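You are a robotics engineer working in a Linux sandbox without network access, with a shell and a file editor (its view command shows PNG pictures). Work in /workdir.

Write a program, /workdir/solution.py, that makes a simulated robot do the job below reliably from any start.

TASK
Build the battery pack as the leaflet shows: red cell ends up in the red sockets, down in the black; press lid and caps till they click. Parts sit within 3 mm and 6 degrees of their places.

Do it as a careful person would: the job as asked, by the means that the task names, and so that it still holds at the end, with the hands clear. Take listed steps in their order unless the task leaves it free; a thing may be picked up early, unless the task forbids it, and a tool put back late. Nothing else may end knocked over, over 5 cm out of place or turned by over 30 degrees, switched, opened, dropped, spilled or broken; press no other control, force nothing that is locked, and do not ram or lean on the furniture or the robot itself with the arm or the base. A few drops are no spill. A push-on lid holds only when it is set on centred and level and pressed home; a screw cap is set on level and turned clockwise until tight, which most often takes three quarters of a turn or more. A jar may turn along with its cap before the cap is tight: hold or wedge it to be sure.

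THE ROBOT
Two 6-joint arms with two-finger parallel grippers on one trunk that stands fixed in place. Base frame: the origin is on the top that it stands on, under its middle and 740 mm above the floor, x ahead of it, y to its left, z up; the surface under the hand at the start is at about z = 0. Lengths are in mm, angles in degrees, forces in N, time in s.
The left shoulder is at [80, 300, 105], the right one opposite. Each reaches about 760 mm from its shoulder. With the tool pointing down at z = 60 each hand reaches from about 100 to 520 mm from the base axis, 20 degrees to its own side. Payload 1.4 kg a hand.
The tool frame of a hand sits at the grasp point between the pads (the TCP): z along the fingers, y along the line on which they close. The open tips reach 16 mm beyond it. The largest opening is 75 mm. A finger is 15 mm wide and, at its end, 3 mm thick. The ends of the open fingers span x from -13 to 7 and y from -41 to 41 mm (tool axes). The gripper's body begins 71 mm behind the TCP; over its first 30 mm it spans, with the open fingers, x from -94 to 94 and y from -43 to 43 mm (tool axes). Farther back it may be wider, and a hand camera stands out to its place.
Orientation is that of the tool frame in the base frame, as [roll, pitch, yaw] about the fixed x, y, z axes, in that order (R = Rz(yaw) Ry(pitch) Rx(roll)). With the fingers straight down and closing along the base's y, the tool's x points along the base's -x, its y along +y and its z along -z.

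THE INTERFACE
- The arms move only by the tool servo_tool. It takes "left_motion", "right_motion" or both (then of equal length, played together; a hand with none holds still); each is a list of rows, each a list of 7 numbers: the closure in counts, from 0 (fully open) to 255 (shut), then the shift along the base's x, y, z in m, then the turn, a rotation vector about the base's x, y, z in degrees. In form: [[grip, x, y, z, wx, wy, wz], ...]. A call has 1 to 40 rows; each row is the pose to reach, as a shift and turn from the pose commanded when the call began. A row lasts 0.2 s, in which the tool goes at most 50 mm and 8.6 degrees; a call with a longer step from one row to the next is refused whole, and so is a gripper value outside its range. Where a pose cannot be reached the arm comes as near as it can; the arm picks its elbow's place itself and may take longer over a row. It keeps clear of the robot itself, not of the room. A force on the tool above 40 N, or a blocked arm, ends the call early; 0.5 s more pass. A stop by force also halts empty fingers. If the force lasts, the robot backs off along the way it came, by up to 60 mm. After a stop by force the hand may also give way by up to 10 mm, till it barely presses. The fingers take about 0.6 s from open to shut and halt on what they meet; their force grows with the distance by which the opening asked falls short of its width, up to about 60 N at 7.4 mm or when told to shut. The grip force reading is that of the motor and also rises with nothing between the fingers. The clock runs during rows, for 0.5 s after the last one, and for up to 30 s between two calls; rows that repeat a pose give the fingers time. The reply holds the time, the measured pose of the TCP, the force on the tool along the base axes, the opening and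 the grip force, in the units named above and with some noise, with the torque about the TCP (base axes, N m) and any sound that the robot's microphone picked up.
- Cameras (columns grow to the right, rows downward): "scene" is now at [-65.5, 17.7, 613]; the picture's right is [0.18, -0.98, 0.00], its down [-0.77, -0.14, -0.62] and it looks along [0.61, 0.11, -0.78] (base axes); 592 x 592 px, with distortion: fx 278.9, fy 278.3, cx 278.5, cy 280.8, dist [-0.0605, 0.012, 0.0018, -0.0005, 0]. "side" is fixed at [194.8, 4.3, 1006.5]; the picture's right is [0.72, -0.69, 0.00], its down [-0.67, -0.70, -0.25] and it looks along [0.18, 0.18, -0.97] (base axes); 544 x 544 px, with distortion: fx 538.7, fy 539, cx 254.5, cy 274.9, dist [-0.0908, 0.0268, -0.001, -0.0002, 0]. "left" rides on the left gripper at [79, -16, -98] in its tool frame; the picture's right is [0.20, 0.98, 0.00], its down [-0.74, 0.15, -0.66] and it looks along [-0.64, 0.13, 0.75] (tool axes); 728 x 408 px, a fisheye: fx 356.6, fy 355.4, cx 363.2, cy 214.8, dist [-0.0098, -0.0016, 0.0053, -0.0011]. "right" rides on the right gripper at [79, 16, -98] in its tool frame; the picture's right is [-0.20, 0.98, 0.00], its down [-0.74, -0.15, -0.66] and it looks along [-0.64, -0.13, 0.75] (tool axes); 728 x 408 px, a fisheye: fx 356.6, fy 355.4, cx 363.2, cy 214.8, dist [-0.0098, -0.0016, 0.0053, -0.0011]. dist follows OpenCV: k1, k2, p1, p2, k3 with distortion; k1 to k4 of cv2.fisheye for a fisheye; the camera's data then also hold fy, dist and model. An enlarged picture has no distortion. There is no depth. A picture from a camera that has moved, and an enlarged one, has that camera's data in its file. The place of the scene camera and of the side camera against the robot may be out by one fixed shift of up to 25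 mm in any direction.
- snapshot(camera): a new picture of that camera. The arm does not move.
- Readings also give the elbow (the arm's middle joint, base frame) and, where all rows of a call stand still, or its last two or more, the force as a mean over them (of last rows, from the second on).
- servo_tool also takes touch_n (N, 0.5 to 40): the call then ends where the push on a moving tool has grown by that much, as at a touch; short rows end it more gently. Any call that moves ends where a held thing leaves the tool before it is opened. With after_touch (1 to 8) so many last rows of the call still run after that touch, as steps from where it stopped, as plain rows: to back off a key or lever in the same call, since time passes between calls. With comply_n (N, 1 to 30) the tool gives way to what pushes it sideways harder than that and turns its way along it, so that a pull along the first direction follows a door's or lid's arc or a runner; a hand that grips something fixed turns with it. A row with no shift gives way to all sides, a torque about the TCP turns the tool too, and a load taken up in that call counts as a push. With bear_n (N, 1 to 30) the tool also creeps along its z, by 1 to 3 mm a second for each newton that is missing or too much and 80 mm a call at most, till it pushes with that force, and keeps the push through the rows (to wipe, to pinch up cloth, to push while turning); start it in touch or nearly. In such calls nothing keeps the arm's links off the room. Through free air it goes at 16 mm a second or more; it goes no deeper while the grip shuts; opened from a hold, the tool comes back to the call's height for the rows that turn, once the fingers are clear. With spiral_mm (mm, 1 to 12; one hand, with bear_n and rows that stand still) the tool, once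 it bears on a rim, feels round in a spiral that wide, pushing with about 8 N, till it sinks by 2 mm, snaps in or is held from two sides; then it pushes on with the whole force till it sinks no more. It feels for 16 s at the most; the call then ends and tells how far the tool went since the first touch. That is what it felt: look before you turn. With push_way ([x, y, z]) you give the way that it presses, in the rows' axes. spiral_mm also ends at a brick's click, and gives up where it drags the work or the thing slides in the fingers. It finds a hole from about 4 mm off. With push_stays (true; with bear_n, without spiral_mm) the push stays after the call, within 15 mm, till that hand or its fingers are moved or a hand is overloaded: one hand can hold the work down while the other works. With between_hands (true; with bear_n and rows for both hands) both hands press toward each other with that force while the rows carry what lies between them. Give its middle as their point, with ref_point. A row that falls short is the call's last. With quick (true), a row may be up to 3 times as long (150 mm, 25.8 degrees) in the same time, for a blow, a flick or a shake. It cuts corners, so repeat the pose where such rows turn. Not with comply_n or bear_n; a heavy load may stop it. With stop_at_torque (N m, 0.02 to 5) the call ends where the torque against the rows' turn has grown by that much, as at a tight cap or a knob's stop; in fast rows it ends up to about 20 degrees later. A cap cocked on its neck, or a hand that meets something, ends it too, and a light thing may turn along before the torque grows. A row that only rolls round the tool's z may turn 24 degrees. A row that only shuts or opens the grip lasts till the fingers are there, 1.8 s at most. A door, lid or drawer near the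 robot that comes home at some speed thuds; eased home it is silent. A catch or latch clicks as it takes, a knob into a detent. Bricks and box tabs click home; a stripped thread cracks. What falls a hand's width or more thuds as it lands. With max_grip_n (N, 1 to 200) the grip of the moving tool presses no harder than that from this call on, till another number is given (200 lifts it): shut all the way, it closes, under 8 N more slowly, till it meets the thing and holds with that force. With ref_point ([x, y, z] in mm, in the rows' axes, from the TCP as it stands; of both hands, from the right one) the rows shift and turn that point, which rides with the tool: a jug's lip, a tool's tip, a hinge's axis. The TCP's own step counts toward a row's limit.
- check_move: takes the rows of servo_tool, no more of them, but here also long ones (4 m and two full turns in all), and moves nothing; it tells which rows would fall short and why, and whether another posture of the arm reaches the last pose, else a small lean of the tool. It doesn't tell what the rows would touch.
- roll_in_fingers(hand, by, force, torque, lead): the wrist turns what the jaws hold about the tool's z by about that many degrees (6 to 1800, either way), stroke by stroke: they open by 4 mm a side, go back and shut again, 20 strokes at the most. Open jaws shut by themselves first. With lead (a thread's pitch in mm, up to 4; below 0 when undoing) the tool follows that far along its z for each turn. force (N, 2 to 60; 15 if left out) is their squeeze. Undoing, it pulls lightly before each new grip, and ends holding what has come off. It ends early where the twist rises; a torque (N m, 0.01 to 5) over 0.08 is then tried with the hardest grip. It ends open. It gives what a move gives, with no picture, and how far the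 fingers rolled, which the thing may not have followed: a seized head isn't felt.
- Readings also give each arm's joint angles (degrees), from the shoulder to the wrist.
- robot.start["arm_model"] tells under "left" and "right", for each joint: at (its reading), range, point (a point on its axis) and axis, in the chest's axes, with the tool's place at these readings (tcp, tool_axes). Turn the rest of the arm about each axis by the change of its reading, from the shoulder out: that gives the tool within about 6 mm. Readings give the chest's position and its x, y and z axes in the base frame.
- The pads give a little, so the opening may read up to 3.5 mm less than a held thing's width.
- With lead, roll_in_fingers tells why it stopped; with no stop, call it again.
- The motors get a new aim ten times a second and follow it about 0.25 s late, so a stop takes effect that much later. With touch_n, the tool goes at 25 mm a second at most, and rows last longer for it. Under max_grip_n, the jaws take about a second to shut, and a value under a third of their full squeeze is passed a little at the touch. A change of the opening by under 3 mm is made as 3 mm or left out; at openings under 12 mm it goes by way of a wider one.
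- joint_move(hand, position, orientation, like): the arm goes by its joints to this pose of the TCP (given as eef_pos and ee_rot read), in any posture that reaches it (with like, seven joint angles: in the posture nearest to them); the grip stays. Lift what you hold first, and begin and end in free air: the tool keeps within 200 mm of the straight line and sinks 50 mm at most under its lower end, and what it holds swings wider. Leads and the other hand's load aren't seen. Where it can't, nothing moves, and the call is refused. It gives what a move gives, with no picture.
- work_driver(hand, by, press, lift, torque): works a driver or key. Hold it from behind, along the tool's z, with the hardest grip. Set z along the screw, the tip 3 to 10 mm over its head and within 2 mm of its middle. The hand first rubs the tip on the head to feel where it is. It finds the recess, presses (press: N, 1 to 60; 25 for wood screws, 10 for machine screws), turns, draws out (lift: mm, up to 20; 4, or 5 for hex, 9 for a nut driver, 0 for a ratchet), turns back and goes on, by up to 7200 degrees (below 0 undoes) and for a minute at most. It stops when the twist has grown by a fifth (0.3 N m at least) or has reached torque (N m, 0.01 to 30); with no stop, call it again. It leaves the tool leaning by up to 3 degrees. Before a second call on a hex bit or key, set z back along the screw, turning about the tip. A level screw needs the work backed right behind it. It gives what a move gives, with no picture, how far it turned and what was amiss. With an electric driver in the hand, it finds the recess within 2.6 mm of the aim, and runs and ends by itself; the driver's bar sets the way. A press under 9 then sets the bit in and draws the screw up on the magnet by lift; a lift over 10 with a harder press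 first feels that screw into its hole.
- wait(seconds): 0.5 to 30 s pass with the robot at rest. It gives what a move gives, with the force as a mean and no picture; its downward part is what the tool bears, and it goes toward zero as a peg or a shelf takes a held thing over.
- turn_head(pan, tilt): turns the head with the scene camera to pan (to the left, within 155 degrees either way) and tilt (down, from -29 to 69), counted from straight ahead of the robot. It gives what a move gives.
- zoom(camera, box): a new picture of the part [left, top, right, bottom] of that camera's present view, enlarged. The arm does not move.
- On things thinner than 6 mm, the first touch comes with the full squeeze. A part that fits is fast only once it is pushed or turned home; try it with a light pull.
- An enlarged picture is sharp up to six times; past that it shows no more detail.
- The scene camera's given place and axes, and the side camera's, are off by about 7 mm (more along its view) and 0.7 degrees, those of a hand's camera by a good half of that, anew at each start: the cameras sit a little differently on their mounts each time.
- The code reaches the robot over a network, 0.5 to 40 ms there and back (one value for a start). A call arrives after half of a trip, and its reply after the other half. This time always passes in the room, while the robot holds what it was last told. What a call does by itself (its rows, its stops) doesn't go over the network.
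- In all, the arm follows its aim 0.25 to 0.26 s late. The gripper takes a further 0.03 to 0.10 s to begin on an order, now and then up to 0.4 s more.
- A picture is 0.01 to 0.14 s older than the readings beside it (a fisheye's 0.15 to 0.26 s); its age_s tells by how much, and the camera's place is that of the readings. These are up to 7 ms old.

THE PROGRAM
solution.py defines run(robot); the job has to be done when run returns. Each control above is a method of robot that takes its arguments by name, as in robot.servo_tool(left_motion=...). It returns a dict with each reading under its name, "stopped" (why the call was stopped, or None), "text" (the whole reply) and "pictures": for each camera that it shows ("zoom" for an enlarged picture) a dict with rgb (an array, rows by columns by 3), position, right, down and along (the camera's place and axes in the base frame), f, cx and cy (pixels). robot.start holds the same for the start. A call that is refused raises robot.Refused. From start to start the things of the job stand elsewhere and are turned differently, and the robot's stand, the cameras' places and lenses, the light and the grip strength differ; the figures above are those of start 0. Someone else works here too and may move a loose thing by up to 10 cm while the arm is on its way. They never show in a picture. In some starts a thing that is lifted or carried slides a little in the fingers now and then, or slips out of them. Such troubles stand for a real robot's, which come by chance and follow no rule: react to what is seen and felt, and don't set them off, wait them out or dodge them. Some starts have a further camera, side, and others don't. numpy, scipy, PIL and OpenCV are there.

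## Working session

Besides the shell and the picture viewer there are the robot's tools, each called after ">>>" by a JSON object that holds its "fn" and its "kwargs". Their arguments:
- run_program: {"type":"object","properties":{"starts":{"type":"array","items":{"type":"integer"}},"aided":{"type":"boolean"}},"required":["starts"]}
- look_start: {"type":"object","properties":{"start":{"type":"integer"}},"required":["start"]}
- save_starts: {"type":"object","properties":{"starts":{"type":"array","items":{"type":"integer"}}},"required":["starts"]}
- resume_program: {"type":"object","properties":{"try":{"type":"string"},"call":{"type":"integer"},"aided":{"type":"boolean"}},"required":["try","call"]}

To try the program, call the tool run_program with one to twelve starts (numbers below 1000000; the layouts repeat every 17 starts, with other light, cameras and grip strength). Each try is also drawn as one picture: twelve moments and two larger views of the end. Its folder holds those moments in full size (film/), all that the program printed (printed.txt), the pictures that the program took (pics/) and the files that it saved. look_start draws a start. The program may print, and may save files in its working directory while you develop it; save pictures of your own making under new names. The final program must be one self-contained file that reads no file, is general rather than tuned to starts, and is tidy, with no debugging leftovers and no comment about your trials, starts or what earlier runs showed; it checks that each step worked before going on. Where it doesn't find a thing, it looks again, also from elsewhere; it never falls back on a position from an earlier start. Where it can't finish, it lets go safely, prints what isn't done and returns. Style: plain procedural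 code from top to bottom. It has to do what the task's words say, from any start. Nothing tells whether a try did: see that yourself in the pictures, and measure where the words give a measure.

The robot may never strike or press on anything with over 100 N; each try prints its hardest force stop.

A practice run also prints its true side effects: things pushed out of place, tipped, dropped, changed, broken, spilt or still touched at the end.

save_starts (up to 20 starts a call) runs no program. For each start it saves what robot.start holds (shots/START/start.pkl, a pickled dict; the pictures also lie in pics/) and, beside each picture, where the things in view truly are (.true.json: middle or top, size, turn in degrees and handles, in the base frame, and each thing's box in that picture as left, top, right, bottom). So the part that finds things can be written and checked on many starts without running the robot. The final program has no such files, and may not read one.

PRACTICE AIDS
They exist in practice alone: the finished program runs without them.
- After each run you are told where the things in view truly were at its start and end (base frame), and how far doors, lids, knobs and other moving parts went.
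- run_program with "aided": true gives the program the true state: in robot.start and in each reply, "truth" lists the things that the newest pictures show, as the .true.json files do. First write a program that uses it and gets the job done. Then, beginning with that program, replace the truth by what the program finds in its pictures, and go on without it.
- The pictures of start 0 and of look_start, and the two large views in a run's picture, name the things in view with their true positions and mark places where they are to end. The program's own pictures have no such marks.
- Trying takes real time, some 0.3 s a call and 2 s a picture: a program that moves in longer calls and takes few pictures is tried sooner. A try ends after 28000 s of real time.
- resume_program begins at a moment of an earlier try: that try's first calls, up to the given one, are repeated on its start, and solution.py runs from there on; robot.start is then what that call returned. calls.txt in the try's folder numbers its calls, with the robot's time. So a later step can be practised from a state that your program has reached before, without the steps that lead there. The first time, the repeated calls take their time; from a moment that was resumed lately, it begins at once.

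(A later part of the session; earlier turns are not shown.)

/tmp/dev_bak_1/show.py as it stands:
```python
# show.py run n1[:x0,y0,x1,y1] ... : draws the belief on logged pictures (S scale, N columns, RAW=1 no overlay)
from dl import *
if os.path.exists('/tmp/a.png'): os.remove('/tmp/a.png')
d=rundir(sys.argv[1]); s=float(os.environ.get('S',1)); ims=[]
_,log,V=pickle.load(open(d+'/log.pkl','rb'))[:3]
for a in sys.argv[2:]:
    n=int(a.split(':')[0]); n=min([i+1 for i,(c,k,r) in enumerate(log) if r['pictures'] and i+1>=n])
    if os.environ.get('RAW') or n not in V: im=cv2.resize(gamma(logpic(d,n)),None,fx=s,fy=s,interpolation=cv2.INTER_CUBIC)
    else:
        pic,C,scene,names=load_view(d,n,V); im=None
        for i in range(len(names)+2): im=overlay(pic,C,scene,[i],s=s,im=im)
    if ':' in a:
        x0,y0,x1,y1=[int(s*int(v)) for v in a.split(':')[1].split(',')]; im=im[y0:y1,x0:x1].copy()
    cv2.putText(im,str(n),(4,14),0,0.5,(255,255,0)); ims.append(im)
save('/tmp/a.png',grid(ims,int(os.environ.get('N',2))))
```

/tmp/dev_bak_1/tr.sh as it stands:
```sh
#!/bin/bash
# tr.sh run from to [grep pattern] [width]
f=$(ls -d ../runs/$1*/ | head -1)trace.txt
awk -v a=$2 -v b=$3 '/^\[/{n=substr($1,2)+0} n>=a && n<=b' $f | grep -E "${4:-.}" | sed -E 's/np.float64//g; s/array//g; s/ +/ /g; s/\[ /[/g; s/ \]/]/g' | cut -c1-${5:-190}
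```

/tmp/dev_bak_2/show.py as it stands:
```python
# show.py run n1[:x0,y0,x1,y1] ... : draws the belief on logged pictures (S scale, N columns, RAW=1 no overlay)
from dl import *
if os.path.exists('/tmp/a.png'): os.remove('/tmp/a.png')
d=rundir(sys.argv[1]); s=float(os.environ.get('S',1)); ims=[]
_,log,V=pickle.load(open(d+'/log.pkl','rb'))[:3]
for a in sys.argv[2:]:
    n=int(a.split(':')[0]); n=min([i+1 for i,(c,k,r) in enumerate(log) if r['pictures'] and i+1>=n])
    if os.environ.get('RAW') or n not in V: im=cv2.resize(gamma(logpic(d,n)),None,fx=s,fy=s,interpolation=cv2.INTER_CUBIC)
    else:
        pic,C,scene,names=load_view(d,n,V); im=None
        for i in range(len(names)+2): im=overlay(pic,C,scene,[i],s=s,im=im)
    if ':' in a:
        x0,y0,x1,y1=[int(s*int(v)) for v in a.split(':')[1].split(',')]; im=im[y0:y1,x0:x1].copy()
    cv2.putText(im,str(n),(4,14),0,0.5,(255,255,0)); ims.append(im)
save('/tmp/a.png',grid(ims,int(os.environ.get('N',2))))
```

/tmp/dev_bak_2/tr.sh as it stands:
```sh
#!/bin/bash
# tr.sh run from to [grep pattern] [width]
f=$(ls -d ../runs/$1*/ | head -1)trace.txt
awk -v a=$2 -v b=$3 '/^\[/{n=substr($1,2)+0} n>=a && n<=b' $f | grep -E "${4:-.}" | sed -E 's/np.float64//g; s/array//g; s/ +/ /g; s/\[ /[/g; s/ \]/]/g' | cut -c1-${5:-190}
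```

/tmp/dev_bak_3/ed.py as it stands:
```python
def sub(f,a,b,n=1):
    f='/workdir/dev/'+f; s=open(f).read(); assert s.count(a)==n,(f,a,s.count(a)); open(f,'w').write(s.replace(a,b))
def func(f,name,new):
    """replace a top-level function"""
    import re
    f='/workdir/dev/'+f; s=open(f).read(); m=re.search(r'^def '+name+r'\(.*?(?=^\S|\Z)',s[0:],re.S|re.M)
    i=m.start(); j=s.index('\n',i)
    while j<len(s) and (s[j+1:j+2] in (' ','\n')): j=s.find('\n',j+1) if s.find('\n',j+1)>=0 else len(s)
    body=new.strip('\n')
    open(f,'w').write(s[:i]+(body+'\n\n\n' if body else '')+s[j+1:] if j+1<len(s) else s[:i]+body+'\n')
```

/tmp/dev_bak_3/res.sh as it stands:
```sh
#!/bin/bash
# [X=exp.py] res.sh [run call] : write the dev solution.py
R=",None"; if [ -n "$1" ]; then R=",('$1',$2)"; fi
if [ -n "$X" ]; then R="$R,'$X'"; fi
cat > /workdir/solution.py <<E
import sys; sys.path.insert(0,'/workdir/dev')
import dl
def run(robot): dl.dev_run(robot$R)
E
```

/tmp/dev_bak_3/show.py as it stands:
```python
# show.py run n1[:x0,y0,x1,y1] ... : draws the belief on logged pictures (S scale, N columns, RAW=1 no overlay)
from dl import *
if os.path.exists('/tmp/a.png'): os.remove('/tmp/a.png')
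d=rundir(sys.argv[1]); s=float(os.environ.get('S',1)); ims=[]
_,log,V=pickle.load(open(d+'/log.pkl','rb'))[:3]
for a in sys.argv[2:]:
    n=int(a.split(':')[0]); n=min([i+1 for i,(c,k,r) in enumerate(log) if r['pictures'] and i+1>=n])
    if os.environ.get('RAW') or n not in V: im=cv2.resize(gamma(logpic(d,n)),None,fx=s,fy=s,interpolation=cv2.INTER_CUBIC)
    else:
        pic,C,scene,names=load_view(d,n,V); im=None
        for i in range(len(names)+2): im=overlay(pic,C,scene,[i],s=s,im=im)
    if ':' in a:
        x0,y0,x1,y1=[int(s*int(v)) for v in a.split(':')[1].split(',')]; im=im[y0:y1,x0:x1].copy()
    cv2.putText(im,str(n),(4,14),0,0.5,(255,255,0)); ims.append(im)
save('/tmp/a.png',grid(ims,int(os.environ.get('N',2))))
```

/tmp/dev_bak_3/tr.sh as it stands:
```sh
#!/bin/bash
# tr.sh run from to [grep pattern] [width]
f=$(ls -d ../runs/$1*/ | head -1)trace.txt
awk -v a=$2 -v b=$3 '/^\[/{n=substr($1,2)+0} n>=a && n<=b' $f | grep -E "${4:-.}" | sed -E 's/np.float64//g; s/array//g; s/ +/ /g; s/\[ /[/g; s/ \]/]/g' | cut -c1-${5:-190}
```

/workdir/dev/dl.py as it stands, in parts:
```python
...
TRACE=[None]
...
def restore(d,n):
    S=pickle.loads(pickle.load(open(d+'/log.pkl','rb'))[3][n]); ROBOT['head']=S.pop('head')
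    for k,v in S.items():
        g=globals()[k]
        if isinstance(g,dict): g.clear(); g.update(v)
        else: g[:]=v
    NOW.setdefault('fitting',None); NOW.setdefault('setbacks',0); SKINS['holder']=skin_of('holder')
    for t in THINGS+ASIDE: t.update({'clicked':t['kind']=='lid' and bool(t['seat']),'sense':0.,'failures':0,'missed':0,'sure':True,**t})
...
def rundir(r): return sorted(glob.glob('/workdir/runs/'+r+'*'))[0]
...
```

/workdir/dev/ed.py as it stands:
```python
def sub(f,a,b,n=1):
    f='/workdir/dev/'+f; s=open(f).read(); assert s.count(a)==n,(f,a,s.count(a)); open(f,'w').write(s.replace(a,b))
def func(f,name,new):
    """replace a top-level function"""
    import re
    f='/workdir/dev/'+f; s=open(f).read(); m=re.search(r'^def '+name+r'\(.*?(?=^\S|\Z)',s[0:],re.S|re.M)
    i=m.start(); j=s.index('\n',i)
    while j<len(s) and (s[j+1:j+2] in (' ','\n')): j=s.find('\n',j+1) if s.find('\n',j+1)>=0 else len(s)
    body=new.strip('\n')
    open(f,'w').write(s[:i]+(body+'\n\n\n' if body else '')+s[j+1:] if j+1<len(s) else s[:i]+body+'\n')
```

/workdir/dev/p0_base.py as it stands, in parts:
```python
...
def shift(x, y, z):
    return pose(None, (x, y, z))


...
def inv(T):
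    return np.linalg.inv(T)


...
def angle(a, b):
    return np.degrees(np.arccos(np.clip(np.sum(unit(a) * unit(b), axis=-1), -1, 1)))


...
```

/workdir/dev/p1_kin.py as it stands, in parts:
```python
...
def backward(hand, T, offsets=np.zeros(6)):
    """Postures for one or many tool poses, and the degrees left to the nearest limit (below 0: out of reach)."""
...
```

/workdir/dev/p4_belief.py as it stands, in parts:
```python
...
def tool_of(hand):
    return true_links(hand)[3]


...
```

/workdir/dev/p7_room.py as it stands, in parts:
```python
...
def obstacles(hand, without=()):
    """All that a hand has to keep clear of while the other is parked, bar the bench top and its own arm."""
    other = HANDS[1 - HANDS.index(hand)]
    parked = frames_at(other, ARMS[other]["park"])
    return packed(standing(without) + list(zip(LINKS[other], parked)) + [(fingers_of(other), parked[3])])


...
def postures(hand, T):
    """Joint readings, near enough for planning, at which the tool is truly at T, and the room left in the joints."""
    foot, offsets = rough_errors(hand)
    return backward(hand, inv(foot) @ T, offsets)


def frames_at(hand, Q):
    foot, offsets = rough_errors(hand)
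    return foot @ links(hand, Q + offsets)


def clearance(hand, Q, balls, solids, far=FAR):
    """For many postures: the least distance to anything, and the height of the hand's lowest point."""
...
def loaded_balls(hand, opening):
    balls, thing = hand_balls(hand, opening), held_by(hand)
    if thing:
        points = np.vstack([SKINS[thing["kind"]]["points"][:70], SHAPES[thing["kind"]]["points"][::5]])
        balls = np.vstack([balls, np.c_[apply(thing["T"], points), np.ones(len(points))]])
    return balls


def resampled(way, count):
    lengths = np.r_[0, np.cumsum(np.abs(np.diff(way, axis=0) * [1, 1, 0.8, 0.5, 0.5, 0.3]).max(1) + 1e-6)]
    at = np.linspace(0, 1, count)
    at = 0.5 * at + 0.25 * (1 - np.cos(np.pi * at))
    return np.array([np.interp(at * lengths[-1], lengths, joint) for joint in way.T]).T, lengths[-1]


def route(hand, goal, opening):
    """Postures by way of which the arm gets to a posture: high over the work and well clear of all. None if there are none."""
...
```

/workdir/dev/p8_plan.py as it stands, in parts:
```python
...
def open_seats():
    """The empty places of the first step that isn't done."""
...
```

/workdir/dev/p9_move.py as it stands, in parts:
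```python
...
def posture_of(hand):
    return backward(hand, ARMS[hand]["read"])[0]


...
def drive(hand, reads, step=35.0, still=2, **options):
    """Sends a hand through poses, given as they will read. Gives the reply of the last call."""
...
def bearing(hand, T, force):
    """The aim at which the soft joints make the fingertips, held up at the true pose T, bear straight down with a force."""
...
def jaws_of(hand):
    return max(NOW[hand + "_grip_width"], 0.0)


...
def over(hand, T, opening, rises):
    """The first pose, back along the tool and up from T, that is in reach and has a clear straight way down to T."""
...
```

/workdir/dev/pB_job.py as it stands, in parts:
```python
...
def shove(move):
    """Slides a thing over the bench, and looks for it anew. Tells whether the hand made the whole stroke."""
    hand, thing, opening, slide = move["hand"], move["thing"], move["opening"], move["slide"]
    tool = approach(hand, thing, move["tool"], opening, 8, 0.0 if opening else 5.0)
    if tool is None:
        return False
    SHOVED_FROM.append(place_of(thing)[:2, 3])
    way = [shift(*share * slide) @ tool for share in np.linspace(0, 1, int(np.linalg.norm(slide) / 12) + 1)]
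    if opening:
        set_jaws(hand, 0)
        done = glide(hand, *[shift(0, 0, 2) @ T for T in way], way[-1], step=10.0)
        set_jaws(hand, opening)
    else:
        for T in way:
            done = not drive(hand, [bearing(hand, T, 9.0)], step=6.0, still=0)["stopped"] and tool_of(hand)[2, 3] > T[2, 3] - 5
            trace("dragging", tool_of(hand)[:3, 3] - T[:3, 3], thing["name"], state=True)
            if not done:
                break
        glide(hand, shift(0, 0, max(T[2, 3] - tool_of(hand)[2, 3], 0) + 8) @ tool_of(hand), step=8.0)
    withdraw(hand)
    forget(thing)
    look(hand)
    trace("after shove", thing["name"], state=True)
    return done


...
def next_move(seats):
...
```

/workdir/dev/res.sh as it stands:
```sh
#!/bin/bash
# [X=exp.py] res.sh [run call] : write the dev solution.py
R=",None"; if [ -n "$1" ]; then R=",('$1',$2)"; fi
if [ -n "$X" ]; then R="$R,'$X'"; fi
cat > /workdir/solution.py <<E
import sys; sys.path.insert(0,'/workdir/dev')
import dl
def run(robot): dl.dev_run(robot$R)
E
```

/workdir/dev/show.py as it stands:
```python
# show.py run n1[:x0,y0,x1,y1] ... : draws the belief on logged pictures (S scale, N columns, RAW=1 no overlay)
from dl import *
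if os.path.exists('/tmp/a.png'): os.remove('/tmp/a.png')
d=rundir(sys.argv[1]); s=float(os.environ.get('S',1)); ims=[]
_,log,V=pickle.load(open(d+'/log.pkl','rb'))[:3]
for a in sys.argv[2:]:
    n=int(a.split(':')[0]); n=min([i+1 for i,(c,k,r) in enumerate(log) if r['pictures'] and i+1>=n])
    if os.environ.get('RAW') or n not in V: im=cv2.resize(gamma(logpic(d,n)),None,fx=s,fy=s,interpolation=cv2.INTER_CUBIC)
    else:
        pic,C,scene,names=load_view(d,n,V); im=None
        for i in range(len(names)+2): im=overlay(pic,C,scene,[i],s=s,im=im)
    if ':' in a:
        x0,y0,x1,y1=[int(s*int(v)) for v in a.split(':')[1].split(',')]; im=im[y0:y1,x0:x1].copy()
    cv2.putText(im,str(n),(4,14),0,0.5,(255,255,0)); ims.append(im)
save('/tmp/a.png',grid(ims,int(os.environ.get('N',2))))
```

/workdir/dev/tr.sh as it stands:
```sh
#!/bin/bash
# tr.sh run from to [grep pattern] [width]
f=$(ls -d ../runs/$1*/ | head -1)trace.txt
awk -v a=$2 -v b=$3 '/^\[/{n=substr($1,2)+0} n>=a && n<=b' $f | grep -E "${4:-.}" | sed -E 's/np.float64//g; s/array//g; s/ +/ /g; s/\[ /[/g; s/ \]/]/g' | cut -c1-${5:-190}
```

```bash
cd /workdir/dev; sed -n '1,/^def plan_shove/p' p8_plan.py
```

```text
# ---------------------------------------------------------------- choosing grasps, and places to change the grasp
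# A hold is: the closing axis, the width, places for the middle of the pads' ends, and a cost.

HOLDS = dict(
    cell=[(EY, 18, [(0, 0, z), (0, 0, -z)], cost) for z, cost in ((23, 0), (11, 0.2), (27, 1.2))] + [(EY, 18, [(0, 0, 0)], 0.4)],
    red_cap=[(EY, 18, [(0, 0, 3)], 0), (EY, 18, [(0, 0, -1)], 0.3)],
    bridge=[(EX, 14, [(0, 0, 20.2), (0, 0, 22.7)], 0), (EY, 30, [(0, 0, 20.2), (0, 0, 22.7)], 0.4),
            (EX, 14, [(0, y, 22.7) for y in (-9, 9)], 1), (EX, 26, [(0, y, z) for y in (-22, 0, 22) for z in (4, 10.5)], 2),
            (EY, 62, [(x, 0, z) for x in (-6, 0, 6) for z in (2, 10.5)], 2.5), (EZ, 22, [(x, 0, 11) for x in (-2, 2)], 2.5)],
    lid=[(EY, 40, [(0, 0, 8), (0, 0, 10.5)], 0), (EY, 40, [(x, 0, z) for x in (-25, 25) for z in (8, 10.5)], 1.5)],
    board=[(EY, 44, [(x, 0, z) for x in (-3.5, -1.5, 1.5, 3.5) for z in (38, 48)], 0.3), (EX, 14, [(0, 0, 47)], 0),
           (EY, 44, [(x, 0, 52) for x in (-3.5, 0, 3.5)], 1.2), (EX, 14, [(0, y, 52) for y in (-8, 0, 8)], 1.2)])
HOLDS["black_cap"] = HOLDS["red_cap"]
PAD_END = 10.0
PICK_PLAY, DROP_PLAY = 10.0, 6.0


def grasps_of(kind, step):
    """Tool poses in the thing's frame, leaning in such steps, at which only the pads meet it."""
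    found, own = [], packed([(SHAPES[kind], np.eye(4))])
    for axis, width, points, cost in HOLDS[kind]:
        first = EX if axis[2] else EZ
        for y in (axis, -axis) if axis[2] else (axis,):
            for lean in np.arange(0, 360, step):
                z = apply(turn(axis, lean), -first)
                for point in points:
                    found += [(pose(np.c_[np.cross(y, z), y, z], point - (PAD_END + back) * z), width, cost + 0.15 * abs(back))
                              for back in ((0, 2.5) if kind in ROUND else (0,))]
    T, width, cost = (np.array(v) for v in zip(*found))
    free = np.zeros(len(T), bool)
    for w in np.unique(width):
        balls = hand_balls("left", w + 2.5)
        free[width == w] = distances(carried(T[width == w], balls), balls[:, 3], own, 2.0) > 0.4
    return dict(T=T[free], width=width[free], cost=cost[free])


GRASPS = {kind: [grasps_of(kind, step) for step in ((5, 2) if kind in CAPS + ("board",) else (10, 3))] for kind in HOLDS}


def twins(kind, T):
    """The poses in which the thing looks and works the same."""
    if kind in ROUND and abs(T[2, 2]) > 0.8:
        return T @ np.array([turn(EZ, a) for a in range(0, 360, 15)])
    if kind in ROUND:
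        y = unit(np.cross(EZ, T[:3, 2]))
        T = pose(np.c_[np.cross(y, T[:3, 2]), y, T[:3, 2]], T[:3, 3])
    return np.array([T, T @ turn(EZ, 180)])


def station(kind, T, lift, play, cost=0.0, **more):
    """A place where a thing may be taken up or set down, rising straight up by lift, the jaws that much wider than it."""
    return dict(poses=twins(kind, T), lift=lift, play=play, cost=cost, **more)


def ease(hand, T, lift, least=2.0):
    """What it costs the arm to work at each tool pose, the things left aside; endless where it can't."""
    cost = np.full(len(T), np.inf)
    corners = np.array([[6.5, 0, 16, -0.8], [-6.2, 0, 16, -0.8], [-86, 0, -61, 10.4], [87, 0, -108, 18.4]])
    k = np.flatnonzero((T[:, 2, 2] < -0.3) & (T[:, 2, :3] @ corners[:, :3].T + T[:, 2, 3:] > corners[:, 3] + 0.8 * least).all(1))
    room = postures(hand, T[k])[1]
    k, room = k[room > least], room[room > least]
    for step in (shift(0, 0, lift) @ T[k], T[k] @ shift(0, 0, -30)):
        room = np.minimum(room, postures(hand, step)[1] + 1)
    tilt = np.degrees(np.arccos(-T[k, 2, 2].clip(-1, 1)))
    cost[k] = np.where(room > least, 12 / np.maximum(room, 1) + (tilt / 45) ** 2, np.inf)
    return cost


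def tightness(hand, T, opening, lift, solids, least=0.7):
    """What it costs to work so near to other things, or out of the hand camera's sight; endless where the arm would touch them."""
    balls, clear, k = hand_balls(hand, opening), np.full(len(T), 10.0), np.arange(len(T))
    for step in (T, T @ shift(0, 0, -14), shift(0, 0, lift) @ T, T @ shift(0, 0, -30)):
        if len(k):
            near, height = clearance(hand, postures(hand, step[k])[0], balls, solids, 10.0)
            clear[k] = np.minimum(clear[k], np.where(near < height - 1e-3, near, 2.5 * height))
            k = k[clear[k] > least]
    cost = np.full(len(T), np.inf)
    if len(k):
        sight_line = np.linspace([0, 0, PAD_END], ARMS[hand]["mount"][:3, 3], 20)[3:]
        cost[k] = 4 / np.maximum(clear[k], 0.7) + 1.5 * (distances(carried(T[k], sight_line), 0.0, solids, 1.0) < 0.5)
    return cost


def station_costs(hand, place, grasps):
    """What each grasp costs a hand at each pose of a station. At a seat the camera should look down on it.
    After setbacks chance has a say, so that another way is tried."""
    T = (place["poses"][:, None] @ grasps["T"]).reshape(-1, 4, 4)
    grazing = np.clip((angle(T[:, :3, :3] @ ARMS[hand]["mount"][:3, 3], EZ) - 70) / 10, 0, 3) * ("seat" in place)
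    rng = np.random.default_rng([NOW["setbacks"], HANDS.index(hand)])
    whim = min(NOW["setbacks"], 4) * (1 + grasps["T"][:, :3, 2] @ unit(rng.normal(size=3)) + 2 * rng.random()) / 4
    return (ease(hand, T, place["lift"]) + grazing).reshape(len(place["poses"]), -1) + grasps["cost"] / 2 + place["cost"] + whim


def cheapest(moves):
    return min((move for move in moves if move and np.isfinite(move["cost"])), key=lambda move: move["cost"], default=None)


def cheapest_chain(costs, starts, goals, then):
    """Stations and grips (hand and grasp), in turn, on the cheapest way from one of the first to one of the next stations.
    What is set down at one of the others is taken up again at the one that then names."""
    first, last, between = costs[:starts], costs[starts:starts + goals], costs[starts + goals:]
    to_go, steps = last.min(0), []
    for _ in range(3 if len(between) else 0):
        onward = between[then] + to_go
        via = between + onward.min(1, keepdims=True) + 5
        steps.append((np.where(via.min(0) < to_go, via.argmin(0), -1), onward.argmin(1)))
        to_go = np.minimum(to_go, via.min(0))
    begin_at, grip = np.unravel_index(np.argmin(first + to_go), first.shape)
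    total, chain = first[begin_at, grip] + to_go[grip], [(begin_at, grip)]
    for stops, next_grip in steps[::-1]:
        stop = stops[grip]
        if stop >= 0:
            chain += [(starts + goals + stop, grip), (starts + goals + then[stop], next_grip[stop])]
            grip = next_grip[stop]
    return total, chain + [(starts + last[:, grip].argmin(), grip)]


def plan(kind, starts, goals, between=(), fine=False):
    """The first move on the cheapest way from a start to a goal: hand, grasp, both stations and the thing's poses there."""
    stations, grasps, thing = starts + goals + list(between), GRASPS[kind][fine], starts[0]["thing"]
    if thing["on"] in HANDS:
        grasps = dict(T=np.vstack([grasps["T"], [inv(thing["T"])]]), width=np.r_[grasps["width"], thing["width"]], cost=np.r_[grasps["cost"], 0])
    n = len(grasps["T"])
    eases = [np.hstack([station_costs(hand, s, grasps) for hand in HANDS]) for s in stations]
    checked = np.zeros((len(stations), 2 * n), bool)
    if thing["on"] in HANDS:
        eases[0][:], checked[0] = np.where(np.arange(2 * n) == (1 + HANDS.index(thing["on"])) * n - 1, 0, np.inf), True
    costs = np.array([e.min(0) for e in eases])
    solids, then = {}, [i - s.get("back", 0) for i, s in enumerate(between)]
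    for _ in range(300):
        total, chain = cheapest_chain(costs, len(starts), len(goals), then)
        if not np.isfinite(total):
            return None
        doubtful = [(i, chain[j ^ 1][0], grip) for j, (i, grip) in enumerate(chain) if not checked[i, grip]]
        if not doubtful:
            (a, grip), (b, _) = chain[:2]
            trace("plan", kind, "rounds", _, "moves", len(chain) // 2, "cost", round(float(total), 1), [round(float(costs[c]), 1) for c in chain])
            start, goal, twin = stations[a], stations[b], eases[b][:, grip].argmin()
            return dict(hand=HANDS[grip // n], grasp=grasps["T"][grip % n], width=grasps["width"][grip % n], cost=total,
                        thing=start["thing"], start=start, at=start["poses"][eases[a][:, grip].argmin()],
                        goal=goal, to=goal["poses"][twin], rest=stations[b - goal.get("back", 0)]["poses"][twin])
        for i, partner, grip in doubtful:
            hand, s = HANDS[grip // n], stations[i]
            alike = np.flatnonzero(~checked[i] & (np.arange(2 * n) // n == grip // n) & np.isfinite(costs[i] + costs[partner])
                                   & np.tile(grasps["width"] == grasps["width"][grip % n], 2))
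            grips = np.union1d(alike[np.argsort((costs[i] + costs[partner])[alike])[:max(8, 60 // len(s["poses"])) * (1 + 2 * fine)]], [grip])
            twin, column = np.nonzero(np.isfinite(eases[i][:, grips]))
            column = grips[column]
            without = tuple(t["thing"]["name"] for t in (starts if len(starts) == 1 else [s]) if "thing" in t)
            if (hand, without) not in solids:
                solids[hand, without] = obstacles(hand, without)
            eases[i][twin, column] += tightness(hand, s["poses"][twin] @ grasps["T"][column % n],
                                                grasps["width"][grip % n] + s["play"], s["lift"], solids[hand, without])
            costs[i], checked[i, grips] = eases[i].min(0), True
    return None


def free_spots(thing, count=9):
    """Bare places on the bench, well away from other things and from each other, and handy for the arms."""
    points = np.mgrid[90:600:15, -600:601:15].reshape(2, -1).T
    points = np.c_[points, np.full(len(points), 8.0)]
    size = SHAPES[thing["kind"]]["radius"]
    seen = cv2.blur(BARE.astype(np.float32), (7, 7))[bench_cells(points)]
    points = points[(seen > 0.6) & (bench_room(points) > size + 50) & within_work(points)]
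    room = distances(points[:, None], 0.0, packed(standing((thing["name"],))), 200.0) - size
    reach = np.array([np.linalg.norm(points[:, :2] - FOOT[hand][:2], axis=1) for hand in HANDS])
    merit = np.minimum(room, 80) - 0.4 * np.abs(reach - 330).min(0) + 25 * (reach.max(0) < 520)
    merit[room < 18] = -np.inf
    spots = []
    while len(spots) < count and np.isfinite(merit.max(initial=-np.inf)):
        spots.append(points[merit.argmax(), :2])
        merit[np.linalg.norm(points[:, :2] - spots[-1], axis=1) < 70] = -np.inf
    return spots


def tipped(kind, T, axis, degrees):
    """A resting thing, tipped about one of its level axes onto an edge, from where it rocks back when it is let go."""
    points, R = apply(T, SHAPES[kind]["points"]), turn(T[:3, :3] @ axis, degrees)
    foot = points[points[:, 2] < points[:, 2].min() + 0.5]
    edge = foot[apply(R, foot)[:, 2] < apply(R, foot)[:, 2].min() + 0.05].mean(0)
    return shift(*edge) @ R @ shift(*-edge) @ T


def stopovers(thing, fine=False):
    """Stations at which a thing may be set down for a new grasp; among the fine ones, also tipped."""
    kind, found = thing["kind"], []
    for x, y in free_spots(thing, 4 if fine else 9):
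        for R, period in LYING[kind][:1 if kind in ("lid", "board") else 3]:
            axes = [EY] if kind in CAPS else [a for a in np.eye(3) if abs(R[2, :3] @ a) < 0.5] if kind == "bridge" else []
            tips = [(axis, degrees) for axis in axes for degrees in (-18, 18) if fine]
            for yaw in range(0, max(period, 1), 20):
                level = station(kind, flat(x, y, yaw) @ resting(kind, R), 12, PICK_PLAY, 0.5 * (kind == "cell"), sink=0)
                found += [level] + [dict(level, poses=np.array([tipped(kind, T, *tip) for T in level["poses"]]), cost=3.0, back=i + 1)
                                    for i, tip in enumerate(tips)]
    if kind == "board" and named("stand"):
        found.append(station(kind, place_of(named("stand")) @ shift(0, 0, STAND_FLOOR), 20 - STAND_FLOOR + 8, DROP_PLAY, 1.0,
                             sink=20 - STAND_FLOOR, base="stand"))
    return found


def seats():
    """The job, step by step: the kind of thing, its pose on the holder and how deep it sinks onto or into its place."""
    steps = [[("cell", shift(x, ROW_Y, 39.5) @ OVER, 18.0) for x in COLUMNS],
             [("cell", shift(x, -ROW_Y, 39.5), 18.0) for x in COLUMNS],
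             [("bridge", shift(x, 0, 63.0), 9.0) for x in COLUMNS],
             [("board", shift(SLOT_X, 0, 7.0), 18.0)],
             [("lid", shift(0, 0, 86.8), 7.5)],
             [("red_cap", shift(TERMINAL_X, -ROW_Y, DECK + 11.7), 9.0), ("black_cap", shift(TERMINAL_X, ROW_Y, DECK + 11.7), 9.0)]]
    return [[dict(kind=kind, T=T, sink=sink, name="%s at (%d, %d)" % (kind.replace("_", " "), T[0, 3], T[1, 3]))
             for kind, T, sink in step] for step in steps]


SEATS = seats()


def seat_of(thing):
    return place_of(named("holder")) @ next(seat["T"] for step in SEATS for seat in step if seat["name"] == thing["seat"])


def open_seats():
    """The empty places of the first step that isn't done."""
    for step in SEATS:
        empty = [seat for seat in step if not any(thing["seat"] == seat["name"] for thing in THINGS + ASIDE)]
        if empty:
            return empty
    return []


# ---------------------------------------------------------------- choosing where to press, to look from and to shove

SHOVED_FROM = []
LEANS = np.array([turn(EZ, way) @ turn(EY, 180 - tilt) @ turn(EZ, roll) for tilt in (0, 10, 20, 30, 38, 45, 52, 60, 66)
                  for way in range(0, 360 if tilt else 1, 15) for roll in range(0, 360, 15)])


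def top_of(thing):
    """The point of a thing that lies straight over its middle."""
    T, form = place_of(thing), SHAPES[thing["kind"]]
    above = apply(T, form["middle"] + [0, 0, 16 * (thing["kind"] == "board")]) + 100 * EZ
    return above - EZ * cast([(shape([s for s in form["solids"] if not s["mark"]]), T)], above, -EZ[None])[0][0]


def pointing_at(point):
    """Tool poses at which the lowest corner of the shut fingertips is at a point."""
    T = LEANS.copy()
    corner = np.c_[np.clip(-T[:, 2, :2] / 0.15, -1, 1) * [6.3, 3.1], np.full(len(T), 16.0)]
    T[:, :3, 3] = point - np.einsum("nij,nj->ni", T[:, :3, :3], corner)
    return T


def pinching(thing, opening):
    """Tool poses at which the pads, closing level from any side, have a thing between them."""
    T, form = LEANS[np.abs(LEANS[:, 2, 1]) < 0.01].copy(), SHAPES[thing["kind"]]
    T[:, :3, 3] = apply(place_of(thing), form["middle"]) + EZ - PAD_END * T[:, :3, 2]
    balls = hand_balls("left", opening)
    return T[distances(carried(T, balls), balls[:, 3], packed([(form, place_of(thing))]), 10.0) > 4]


def handiest(hand, T, opening, solids, cost=0.0, most=50):
    """The easiest of many tool poses, with their costs; only those at which the arm touches nothing."""
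    cost = cost + ease(hand, T, 8)
    k = np.argsort(cost)[:8 * most]
    k = k[np.isfinite(cost[k])]
    k = np.r_[k[:most // 2], k[most // 2::5]]
    cost = cost[k] + tightness(hand, T[k], opening, 8, solids)
    order = np.argsort(cost)[:min(most, np.isfinite(cost).sum())]
    return T[k[order]], cost[order]


def plan_press(thing):
    """The hand and the tool pose for pressing on a thing's top."""
    T, found = pointing_at(top_of(thing)), []
    for hand in HANDS:
        detour = np.abs(postures(hand, T)[0] - posture_of(hand)).max(1) / 100
        noise = thing["failures"] * np.random.default_rng(thing["failures"]).random(len(T))
        poses, costs = handiest(hand, T, 0.0, obstacles(hand, (thing["name"],)), detour + noise + (1 + T[:, 2, 2]) * 4)
        found += [(cost, hand, tool) for tool, cost in zip(poses, costs) if backward(hand, bearing(hand, tool, 45))[1] > 0][:1]
    return min(found, key=lambda entry: entry[0])[1:] if found else None


def plan_look(thing):
    """The hand and the posture for a near and free view of a thing."""
    points = apply(place_of(thing), SKINS[thing["kind"]]["points"][:12])
    points = points[np.argsort(-points[:, 2])[:6]]
    others, found = [part for part, t in zip(whole_scene(), THINGS) if t is not thing], []
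    T = shift(*points.mean(0)) @ np.vstack([LEANS @ shift(0, 0, -back) for back in (90, 150, 230)])
    for hand in HANDS:
        Q, room = postures(hand, T)
        k = np.flatnonzero((room > 4) & (T[:, 2, 3] > 100))
        sights = (T[k] @ ARMS[hand]["mount"])[:, :3, 3] - points[:, None]
        hidden = np.mean([cast(others, p, unit(s))[0] < np.linalg.norm(s, axis=1) for p, s in zip(points, sights)], 0)
        cost = (6 * hidden + np.linalg.norm(sights[0], axis=1) / 60 + np.abs(angle(sights[0], EZ) - 40) / 25
                + np.abs(Q[k] - posture_of(hand)).max(1) / 100 + 10 / room[k])
        best = np.argsort(cost)[:300:3]
        clear, height = clearance(hand, Q[k[best]], hand_balls(hand, jaws_of(hand)), obstacles(hand)) if len(k) else (0, 0)
        found += [(cost[i], hand, Q[k[i]]) for i in best[np.flatnonzero((clear > 25) & (height > 80))[:1]]]
    return min(found, key=lambda entry: entry[0])[1:] if found else None


def plan_shove(thing):
```

```bash
cd /workdir/dev; export OMP_NUM_THREADS=1; S=1 N=2 python show.py 030_start210 711 720 728 736
```

```text
(no output)
```

View /tmp/a.png

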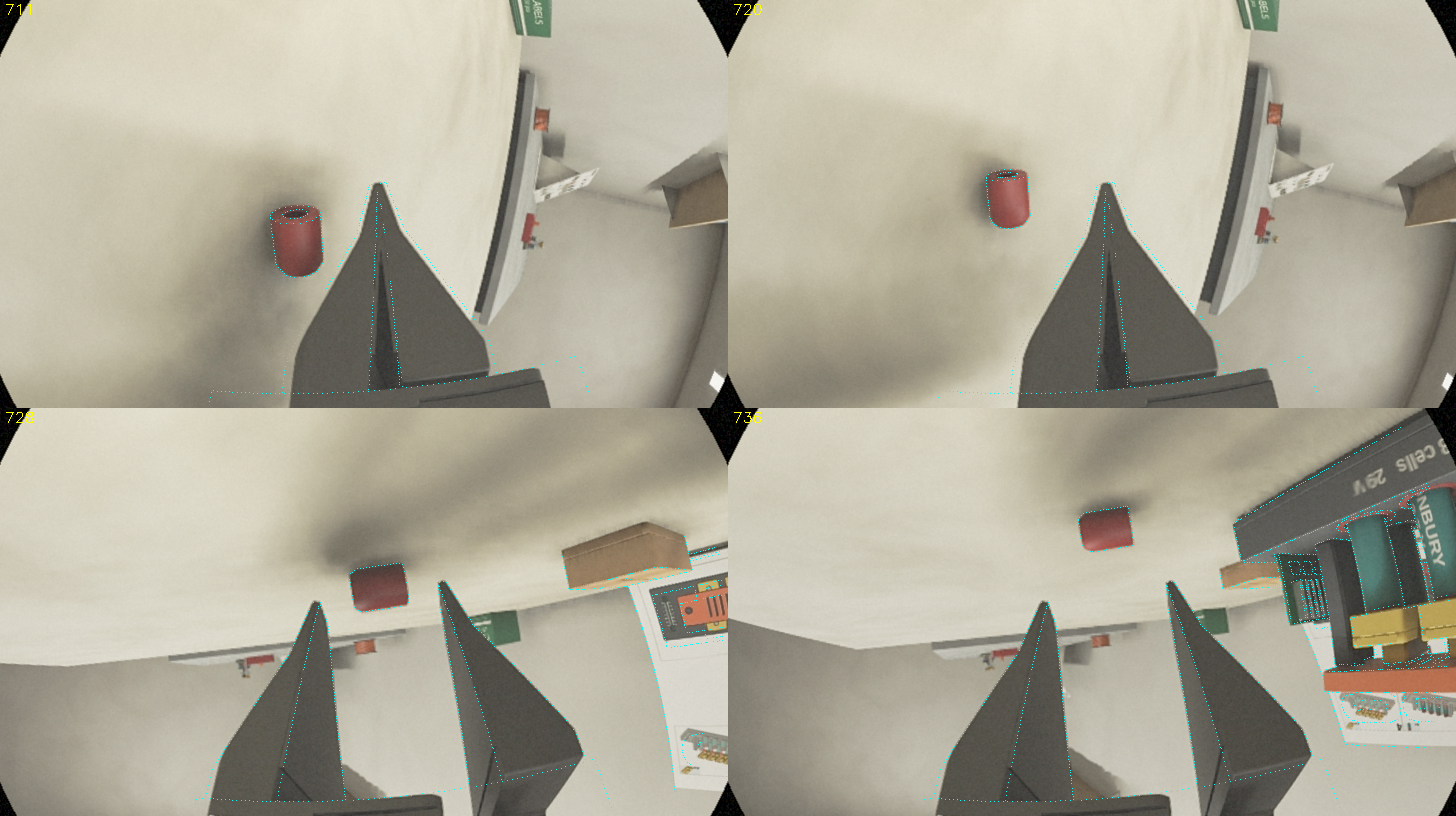

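```bash
cd /workdir/dev; export OMP_NUM_THREADS=1; python - <<'E'
from ed import *
sub('pB_job.py','''        for T in way:
            done = not drive(hand, [bearing(hand, T, 9.0)], step=6.0, still=0)["stopped"] and tool_of(hand)[2, 3] > T[2, 3] - 5
''','''        sag = 14 if thing["kind"] in ROUND else 5
        for T in way:
            done = not drive(hand, [bearing(hand, T, 9.0)], step=6.0, still=0)["stopped"] and tool_of(hand)[2, 3] > T[2, 3] - sag
''')
E
./res.sh 028_start210 703
```

```text
(no output)
```

>>> {"fn": "resume_program", "kwargs": {"try": "028_start210", "call": 703, "aided": true}}

```text
start 210: the program ran to its end; ended at 1468 s after 106 calls; force stops 0; side effects: none; picture: runs/031_start210/film.png
truly, at the start (base frame, mm): cell holder middle [356.0, 30.0, 48.0], turned 6.0 degrees; pack cell middle [96.0, -146.0, 33.0], turned -139.0 degrees; pack cell middle [366.0, 129.0, 33.0], turned -123.0 degrees; pack cell middle [128.0, 25.0, 33.0], turned -127.0 degrees; pack cell middle [54.0, -69.0, 33.0], turned 107.0 degrees; pack cell middle [69.0, 145.0, 38.0], turned 4.0 degrees; pack cell middle [107.0, 107.0, 38.0], turned 4.0 degrees; pack cell middle [143.0, 109.0, 38.0], turned 4.0 degrees; pack cell middle [177.0, 151.0, 38.0], turned 4.0 degrees; contact bridge middle [417.0, 197.0, 12.0], turned 61.0 degrees; contact bridge middle [643.0, 114.0, 12.0], turned 176.0 degrees; contact bridge middle [691.0, 184.0, 12.0], turned -91.0 degrees; contact bridge middle [685.0, -45.0, 12.0], turned -36.0 degrees; balancer board middle [370.0, -122.0, 7.0], turned -58.0 degrees; pack lid middle [380.0, -62.0, 5.0], turned 0.0 degrees; red terminal cap middle [625.0, 11.0, 9.0], turned 23.0 degrees
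truly, at the end (base frame, mm): cell holder middle [356.0, 30.0, 48.0], turned 6.0 degrees; pack cell middle [307.0, 6.0, 40.0], turned -174.0 degrees; pack cell middle [340.0, 10.0, 40.0], turned -86.0 degrees; pack cell middle [408.0, 17.0, 40.0], turned 178.0 degrees; pack cell middle [375.0, 13.0, 40.0], turned 41.0 degrees; pack cell middle [303.0, 42.0, 40.0], turned -71.0 degrees; pack cell middle [337.0, 45.0, 40.0], turned -72.0 degrees; pack cell middle [371.0, 49.0, 40.0], turned 19.0 degrees; pack cell middle [404.0, 53.0, 40.0], turned 56.0 degrees; contact bridge middle [406.0, 35.0, 75.0], turned 6.0 degrees; contact bridge middle [373.0, 31.0, 75.0], turned -174.0 degrees; contact bridge middle [305.0, 24.0, 75.0], turned -174.0 degrees; contact bridge middle [339.0, 27.0, 75.0], turned 6.0 degrees; balancer board middle [462.0, 41.0, 35.0], turned 6.0 degrees; pack lid middle [356.0, 30.0, 93.0], turned 6.0 degrees; red terminal cap middle [251.0, 0.0, 36.0], turned -175.0 degrees
The pack is built.
calls 809 real 242 clock 1468.2
```

```bash
cd /workdir/dev; ./tr.sh 031_start210 700 832 "MOVE|dragging|after|not |TRUTH red" 150 | head -50
```

```text
[703] MOVE right red_cap None [637.99 6.79 8.64] slide [-49.5 -49.5 0.] tilt 60
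 TRUTH red_cap err [0.7 -2.2 -0.4] true [625.0, 11.0, 9.0] tilt 89
[716] dragging [-0.53 -2.98 -6.58] red_cap
 TRUTH red_cap err [0.7 -3.2 -0.4] true [625.0, 12.0, 9.0] tilt 89
[717] dragging [-1.06 -0.01 -5.3] red_cap
 TRUTH red_cap err [6.7 -1.2 -0.4] true [619.0, 10.0, 9.0] tilt 88
[718] dragging [-2.84 2.73 -3.87] red_cap
 TRUTH red_cap err [12.7 1.8 -0.4] true [613.0, 7.0, 9.0] tilt 90
[719] dragging [-1. 0.91 -3.68] red_cap
 TRUTH red_cap err [18.7 13.8 -0.4] true [607.0, -5.0, 9.0] tilt 90
[720] dragging [0.16 1.09 -2.91] red_cap
 TRUTH red_cap err [27.7 23.8 -0.4] true [598.0, -15.0, 9.0] tilt 90
[721] dragging [0.61 -0.13 -3.43] red_cap
 TRUTH red_cap err [37.7 35.8 -0.4] true [588.0, -27.0, 9.0] tilt 90
[724] after shove red_cap
 TRUTH red_cap err [1.5 -2.8 0.] true [587.0, -28.0, 9.0] tilt 90
[724] MOVE right red_cap None [600.87 -32.77 9.04] slide [-138.56 -80. 0.] tilt 38
 TRUTH red_cap err [0.9 -3.1 0.] true [587.0, -28.0, 9.0] tilt 90
[743] after shove red_cap
 TRUTH red_cap err [-0.4 -0.6 0.1] true [448.0, -107.0, 9.0] tilt 90
[743] MOVE right red_cap None [460.01 -109.69 9.06] -> red cap at (-107, -18) [263.58 -0.22 36.92] tilt 30 60 grasp [-10.83 0. 9.25]
 TRUTH red_cap err [-0.7 -0.5 0.1] true [448.0, -107.0, 9.0] tilt 90
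[758] MOVE right red_cap right [460.84 -107.73 19.93] -> red cap at (-107, -18) [263.57 -0.18 36.92] tilt 30 60 grasp [-10.35 0.06 10.98]
 TRUTH red_cap err [1.4 1.7 0.3] true [250.0, 1.0, 48.0] tilt 1
[784] after release red_cap True 0.18
 TRUTH red_cap err [0.4 1.2 0.7] true [251.0, 1.0, 37.0] tilt 0
[784] MOVE press red_cap
 TRUTH red_cap err [0.4 0.7 -0.1] true [251.0, 1.0, 37.0] tilt 0
```

```bash
cd /workdir/dev; export OMP_NUM_THREADS=1; cat > t39.py <<'E'
from dl import *
restore(rundir(sys.argv[1]),int(sys.argv[2])); TRACE[0]=sys.stdout
move=next_move(open_seats()); hand=move['hand']; goal=move['goal']; thing=move['thing']
aim=shift(0,0,goal['lift'])@move['to']@inv(thing['T'])
high=over(hand,aim,jaws_of(hand),((0,40),(0,25),(25,10),(0,12)))
q=postures(hand,high)[0]; here=backward(hand,ARMS[hand]['read'])[0]; print(here,q,LIMITS[hand])
balls,solids=loaded_balls(hand,jaws_of(hand)),obstacles(hand)
Q,_=resampled(np.array([here,q]),16); print(*clearance(hand,Q,balls,solids,40.),sep='\n')
print(frames_at(hand,Q)[:,3,:3,3])
print(route(hand,q,jaws_of(hand)))
for h in HANDS: print(h,tool_of(h)[:3,3],posture_of(h))
E
python t39.py 028_start206 514; sed -n '/^def travel/,$p' p9_move.py;  sed -n '1,/^OWN_LINKS/p' p7_room.py | sed -n '/^def standing/,$p'
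```

```text
[0] plan bridge rounds 644 moves 1 cost 1.4 [0.0, 1.4]
[-62.88  48.81  53.28  67.81 -24.85 -67.23] [  0.75  -9.46 110.34  61.18  24.52  44.26] [[-173.  -88.    2.  -88.  -88. -118.]
 [ 148.  118.  175.   88.   88.  118.]]
[11.07 15.42 25.09 34.26 40.   37.06 40.   40.   40.   40.   32.59 26.65 26.59 23.4  24.11 25.23]
[ 11.07  17.35  25.09  34.26  44.52  55.38  66.2   76.23  85.14  92.35  98.01 102.35 105.56 107.88 109.52 110.63]
[[ 316.06 -135.8    44.02]
 [ 326.76 -119.06   51.29]
 [ 339.13  -97.13   60.37]
 [ 352.06  -70.1    70.95]
 [ 364.31  -38.44   82.5 ]
 [ 374.64   -3.07   94.37]
 [ 382.02   34.69  105.86]
 [ 385.83   73.17  116.28]
 [ 385.96  110.63  125.11]
 [ 382.79  145.48  132.06]
 [ 377.1   176.49  137.09]
 [ 369.89  202.92  140.41]
 [ 362.14  224.55  142.34]
 [ 354.69  241.58  143.27]
 [ 348.15  254.45  143.56]
 [ 342.88  263.71  143.52]]
[0] route left attempts 399 faults 1068 ends [11.07 25.23]
None
left [ 315.35 -135.21   43.97] [-62.88  48.81  53.28  67.81 -24.85 -67.23]
right [ 306.46 -246.58  338.98] [ 11.76 -19.43  77.26  75.26  -0.38  -0.17]
def travel(hand, posture):
    """Takes an arm to a posture by a clear way; the other arm is parked first."""
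    other = HANDS[1 - HANDS.index(hand)]
    if not ARMS[other]["parked"] and not park(other):
        return False
    ARMS[hand]["parked"] = False
    way = route(hand, posture, jaws_of(hand))
    return way is not None and swing_to(hand, way)


def park(hand):
    if not ARMS[hand]["parked"]:
        way = route(hand, ARMS[hand]["park"], jaws_of(hand))
        ARMS[hand]["parked"] = way is not None and swing_to(hand, way)
    return ARMS[hand]["parked"]


def fold_arms():
    """Draws both hands up and back, out of the head's view."""
    for hand in HANDS:
        here = posture_of(hand)
        ARMS[hand]["park"] = FOLDED + here * [1, 0, 0, 0, 0, 0]
        ARMS[hand]["parked"] = swing_to(hand, np.array([here, ARMS[hand]["park"]]))


def spread_arms():
    """Parks each arm swung outward, as far as there is room for it."""
    for hand in HANDS:
        here = posture_of(hand)
        for swing in (50, 35, 20):
            goal = FOLDED + [-SIGN[hand] * swing, 0, 0, 0, 0, 0]
            if clearance(hand, np.linspace(here, goal, 12), hand_balls(hand, 75), obstacles(hand))[0].min() > 50:
                ARMS[hand].update(park=goal, parked=swing_to(hand, np.array([here, goal])))
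                break


def over(hand, T, opening, rises):
    """The first pose, back along the tool and up from T, that is in reach and has a clear straight way down to T."""
    balls, solids = loaded_balls(hand, opening), obstacles(hand)
    best, most = T, -np.inf
    for back, up in rises:
        high = shift(0, 0, up) @ T @ shift(0, 0, -back)
        Q, room = postures(hand, np.array([blend(T, high, t) for t in (0.25, 0.5, 0.75, 1)]))
        clear = np.min(clearance(hand, Q, balls, solids, 20.0)[0] - [0, 3, 7, 12])
        if room.min() > 1 and clear > most + 1:
            best, most = high, min(clear, 1)
    return best
def standing(without=()):
    """All that stands on the bench or behind it, bar the arms."""
    parts = [part for part, t in zip(whole_scene(), THINGS) if t["on"] not in HANDS and t["name"] not in without]
    return parts + [(STANDS, UP)] + ([(WALL, place_of(named("leaflet")))] if named("leaflet") else [])


def obstacles(hand, without=()):
    """All that a hand has to keep clear of while the other is parked, bar the bench top and its own arm."""
    other = HANDS[1 - HANDS.index(hand)]
    parked = frames_at(other, ARMS[other]["park"])
    return packed(standing(without) + list(zip(LINKS[other], parked)) + [(fingers_of(other), parked[3])])


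OWN_LINKS = [packed([(form, np.eye(4))]) for form in LINKS["left"][:2]]
```

```bash
cd /workdir/dev; export OMP_NUM_THREADS=1; cat >> t39.py <<'E'
way=np.array([here,q]); Q,length=resampled(way,int(np.clip(resampled(way,2)[1]/2.5,8,45)))
clear,height=clearance(hand,Q,balls,solids,40.); print(len(Q),clear)
end_clear,_=clearance(hand,np.array([here,q]),balls,solids); ends=frames_at(hand,np.array([here,q]))[:,3]; T=frames_at(hand,Q)[:,3]
away=np.array([np.linalg.norm(T[:,:2,3]-E[:2,3],axis=1)+angle(T[:,:3,1],E[:3,1]) for E in ends]).T
print(np.minimum(12,(end_clear+0.25*away).min(1)-1.5))
E
python t39.py 028_start206 514 | tail -4; sed -n '/^def distances/,/^def /p' p7_room.py
```

```text
left [ 315.35 -135.21   43.97] [-62.88  48.81  53.28  67.81 -24.85 -67.23]
right [ 306.46 -246.58  338.98] [ 11.76 -19.43  77.26  75.26  -0.38  -0.17]
25 [11.07  9.21 19.13 24.04 29.52 35.5  40.   40.   37.06 40.   40.   40.   40.   40.   40.   40.   32.59 26.06 26.93 27.52 24.05 23.57 23.75 24.58 25.23]
[ 9.57 12.   12.   12.   12.   12.   12.   12.   12.   12.   12.   12.   12.   12.   12.   12.   12.   12.   12.   12.   12.   12.   12.   12.   12.  ]
def distances(points, radii, solids, far=FAR):
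    """For each group of balls (first axis): the least distance to the solids, up to far."""
    flat_points = points.reshape(-1, 3).astype(np.float32)
    out = np.full(len(flat_points), far, np.float32)
    radii = np.broadcast_to(radii, points.shape[:-1]).ravel()
    if len(flat_points):
        low, high = flat_points.min(0), flat_points.max(0)
        reach = solids["radii"] + radii.max() + far
        near = np.linalg.norm(np.clip(solids["middles"], low, high) - solids["middles"], axis=1) < reach
        squares = np.einsum("ij,ij->i", flat_points, flat_points)
        for faces, middle, radius in zip(solids["faces"][near], solids["middles"][near], solids["radii"][near]):
            k = np.flatnonzero(squares - flat_points @ (2 * middle) + middle @ middle < (radii + (radius + far)) ** 2)
            out[k] = np.minimum(out[k], (faces[:, :3] @ flat_points[k].T + faces[:, 3:]).max(0) - radii[k])
    return out.reshape(len(points), -1).min(1, initial=far)


def standing(without=()):
```

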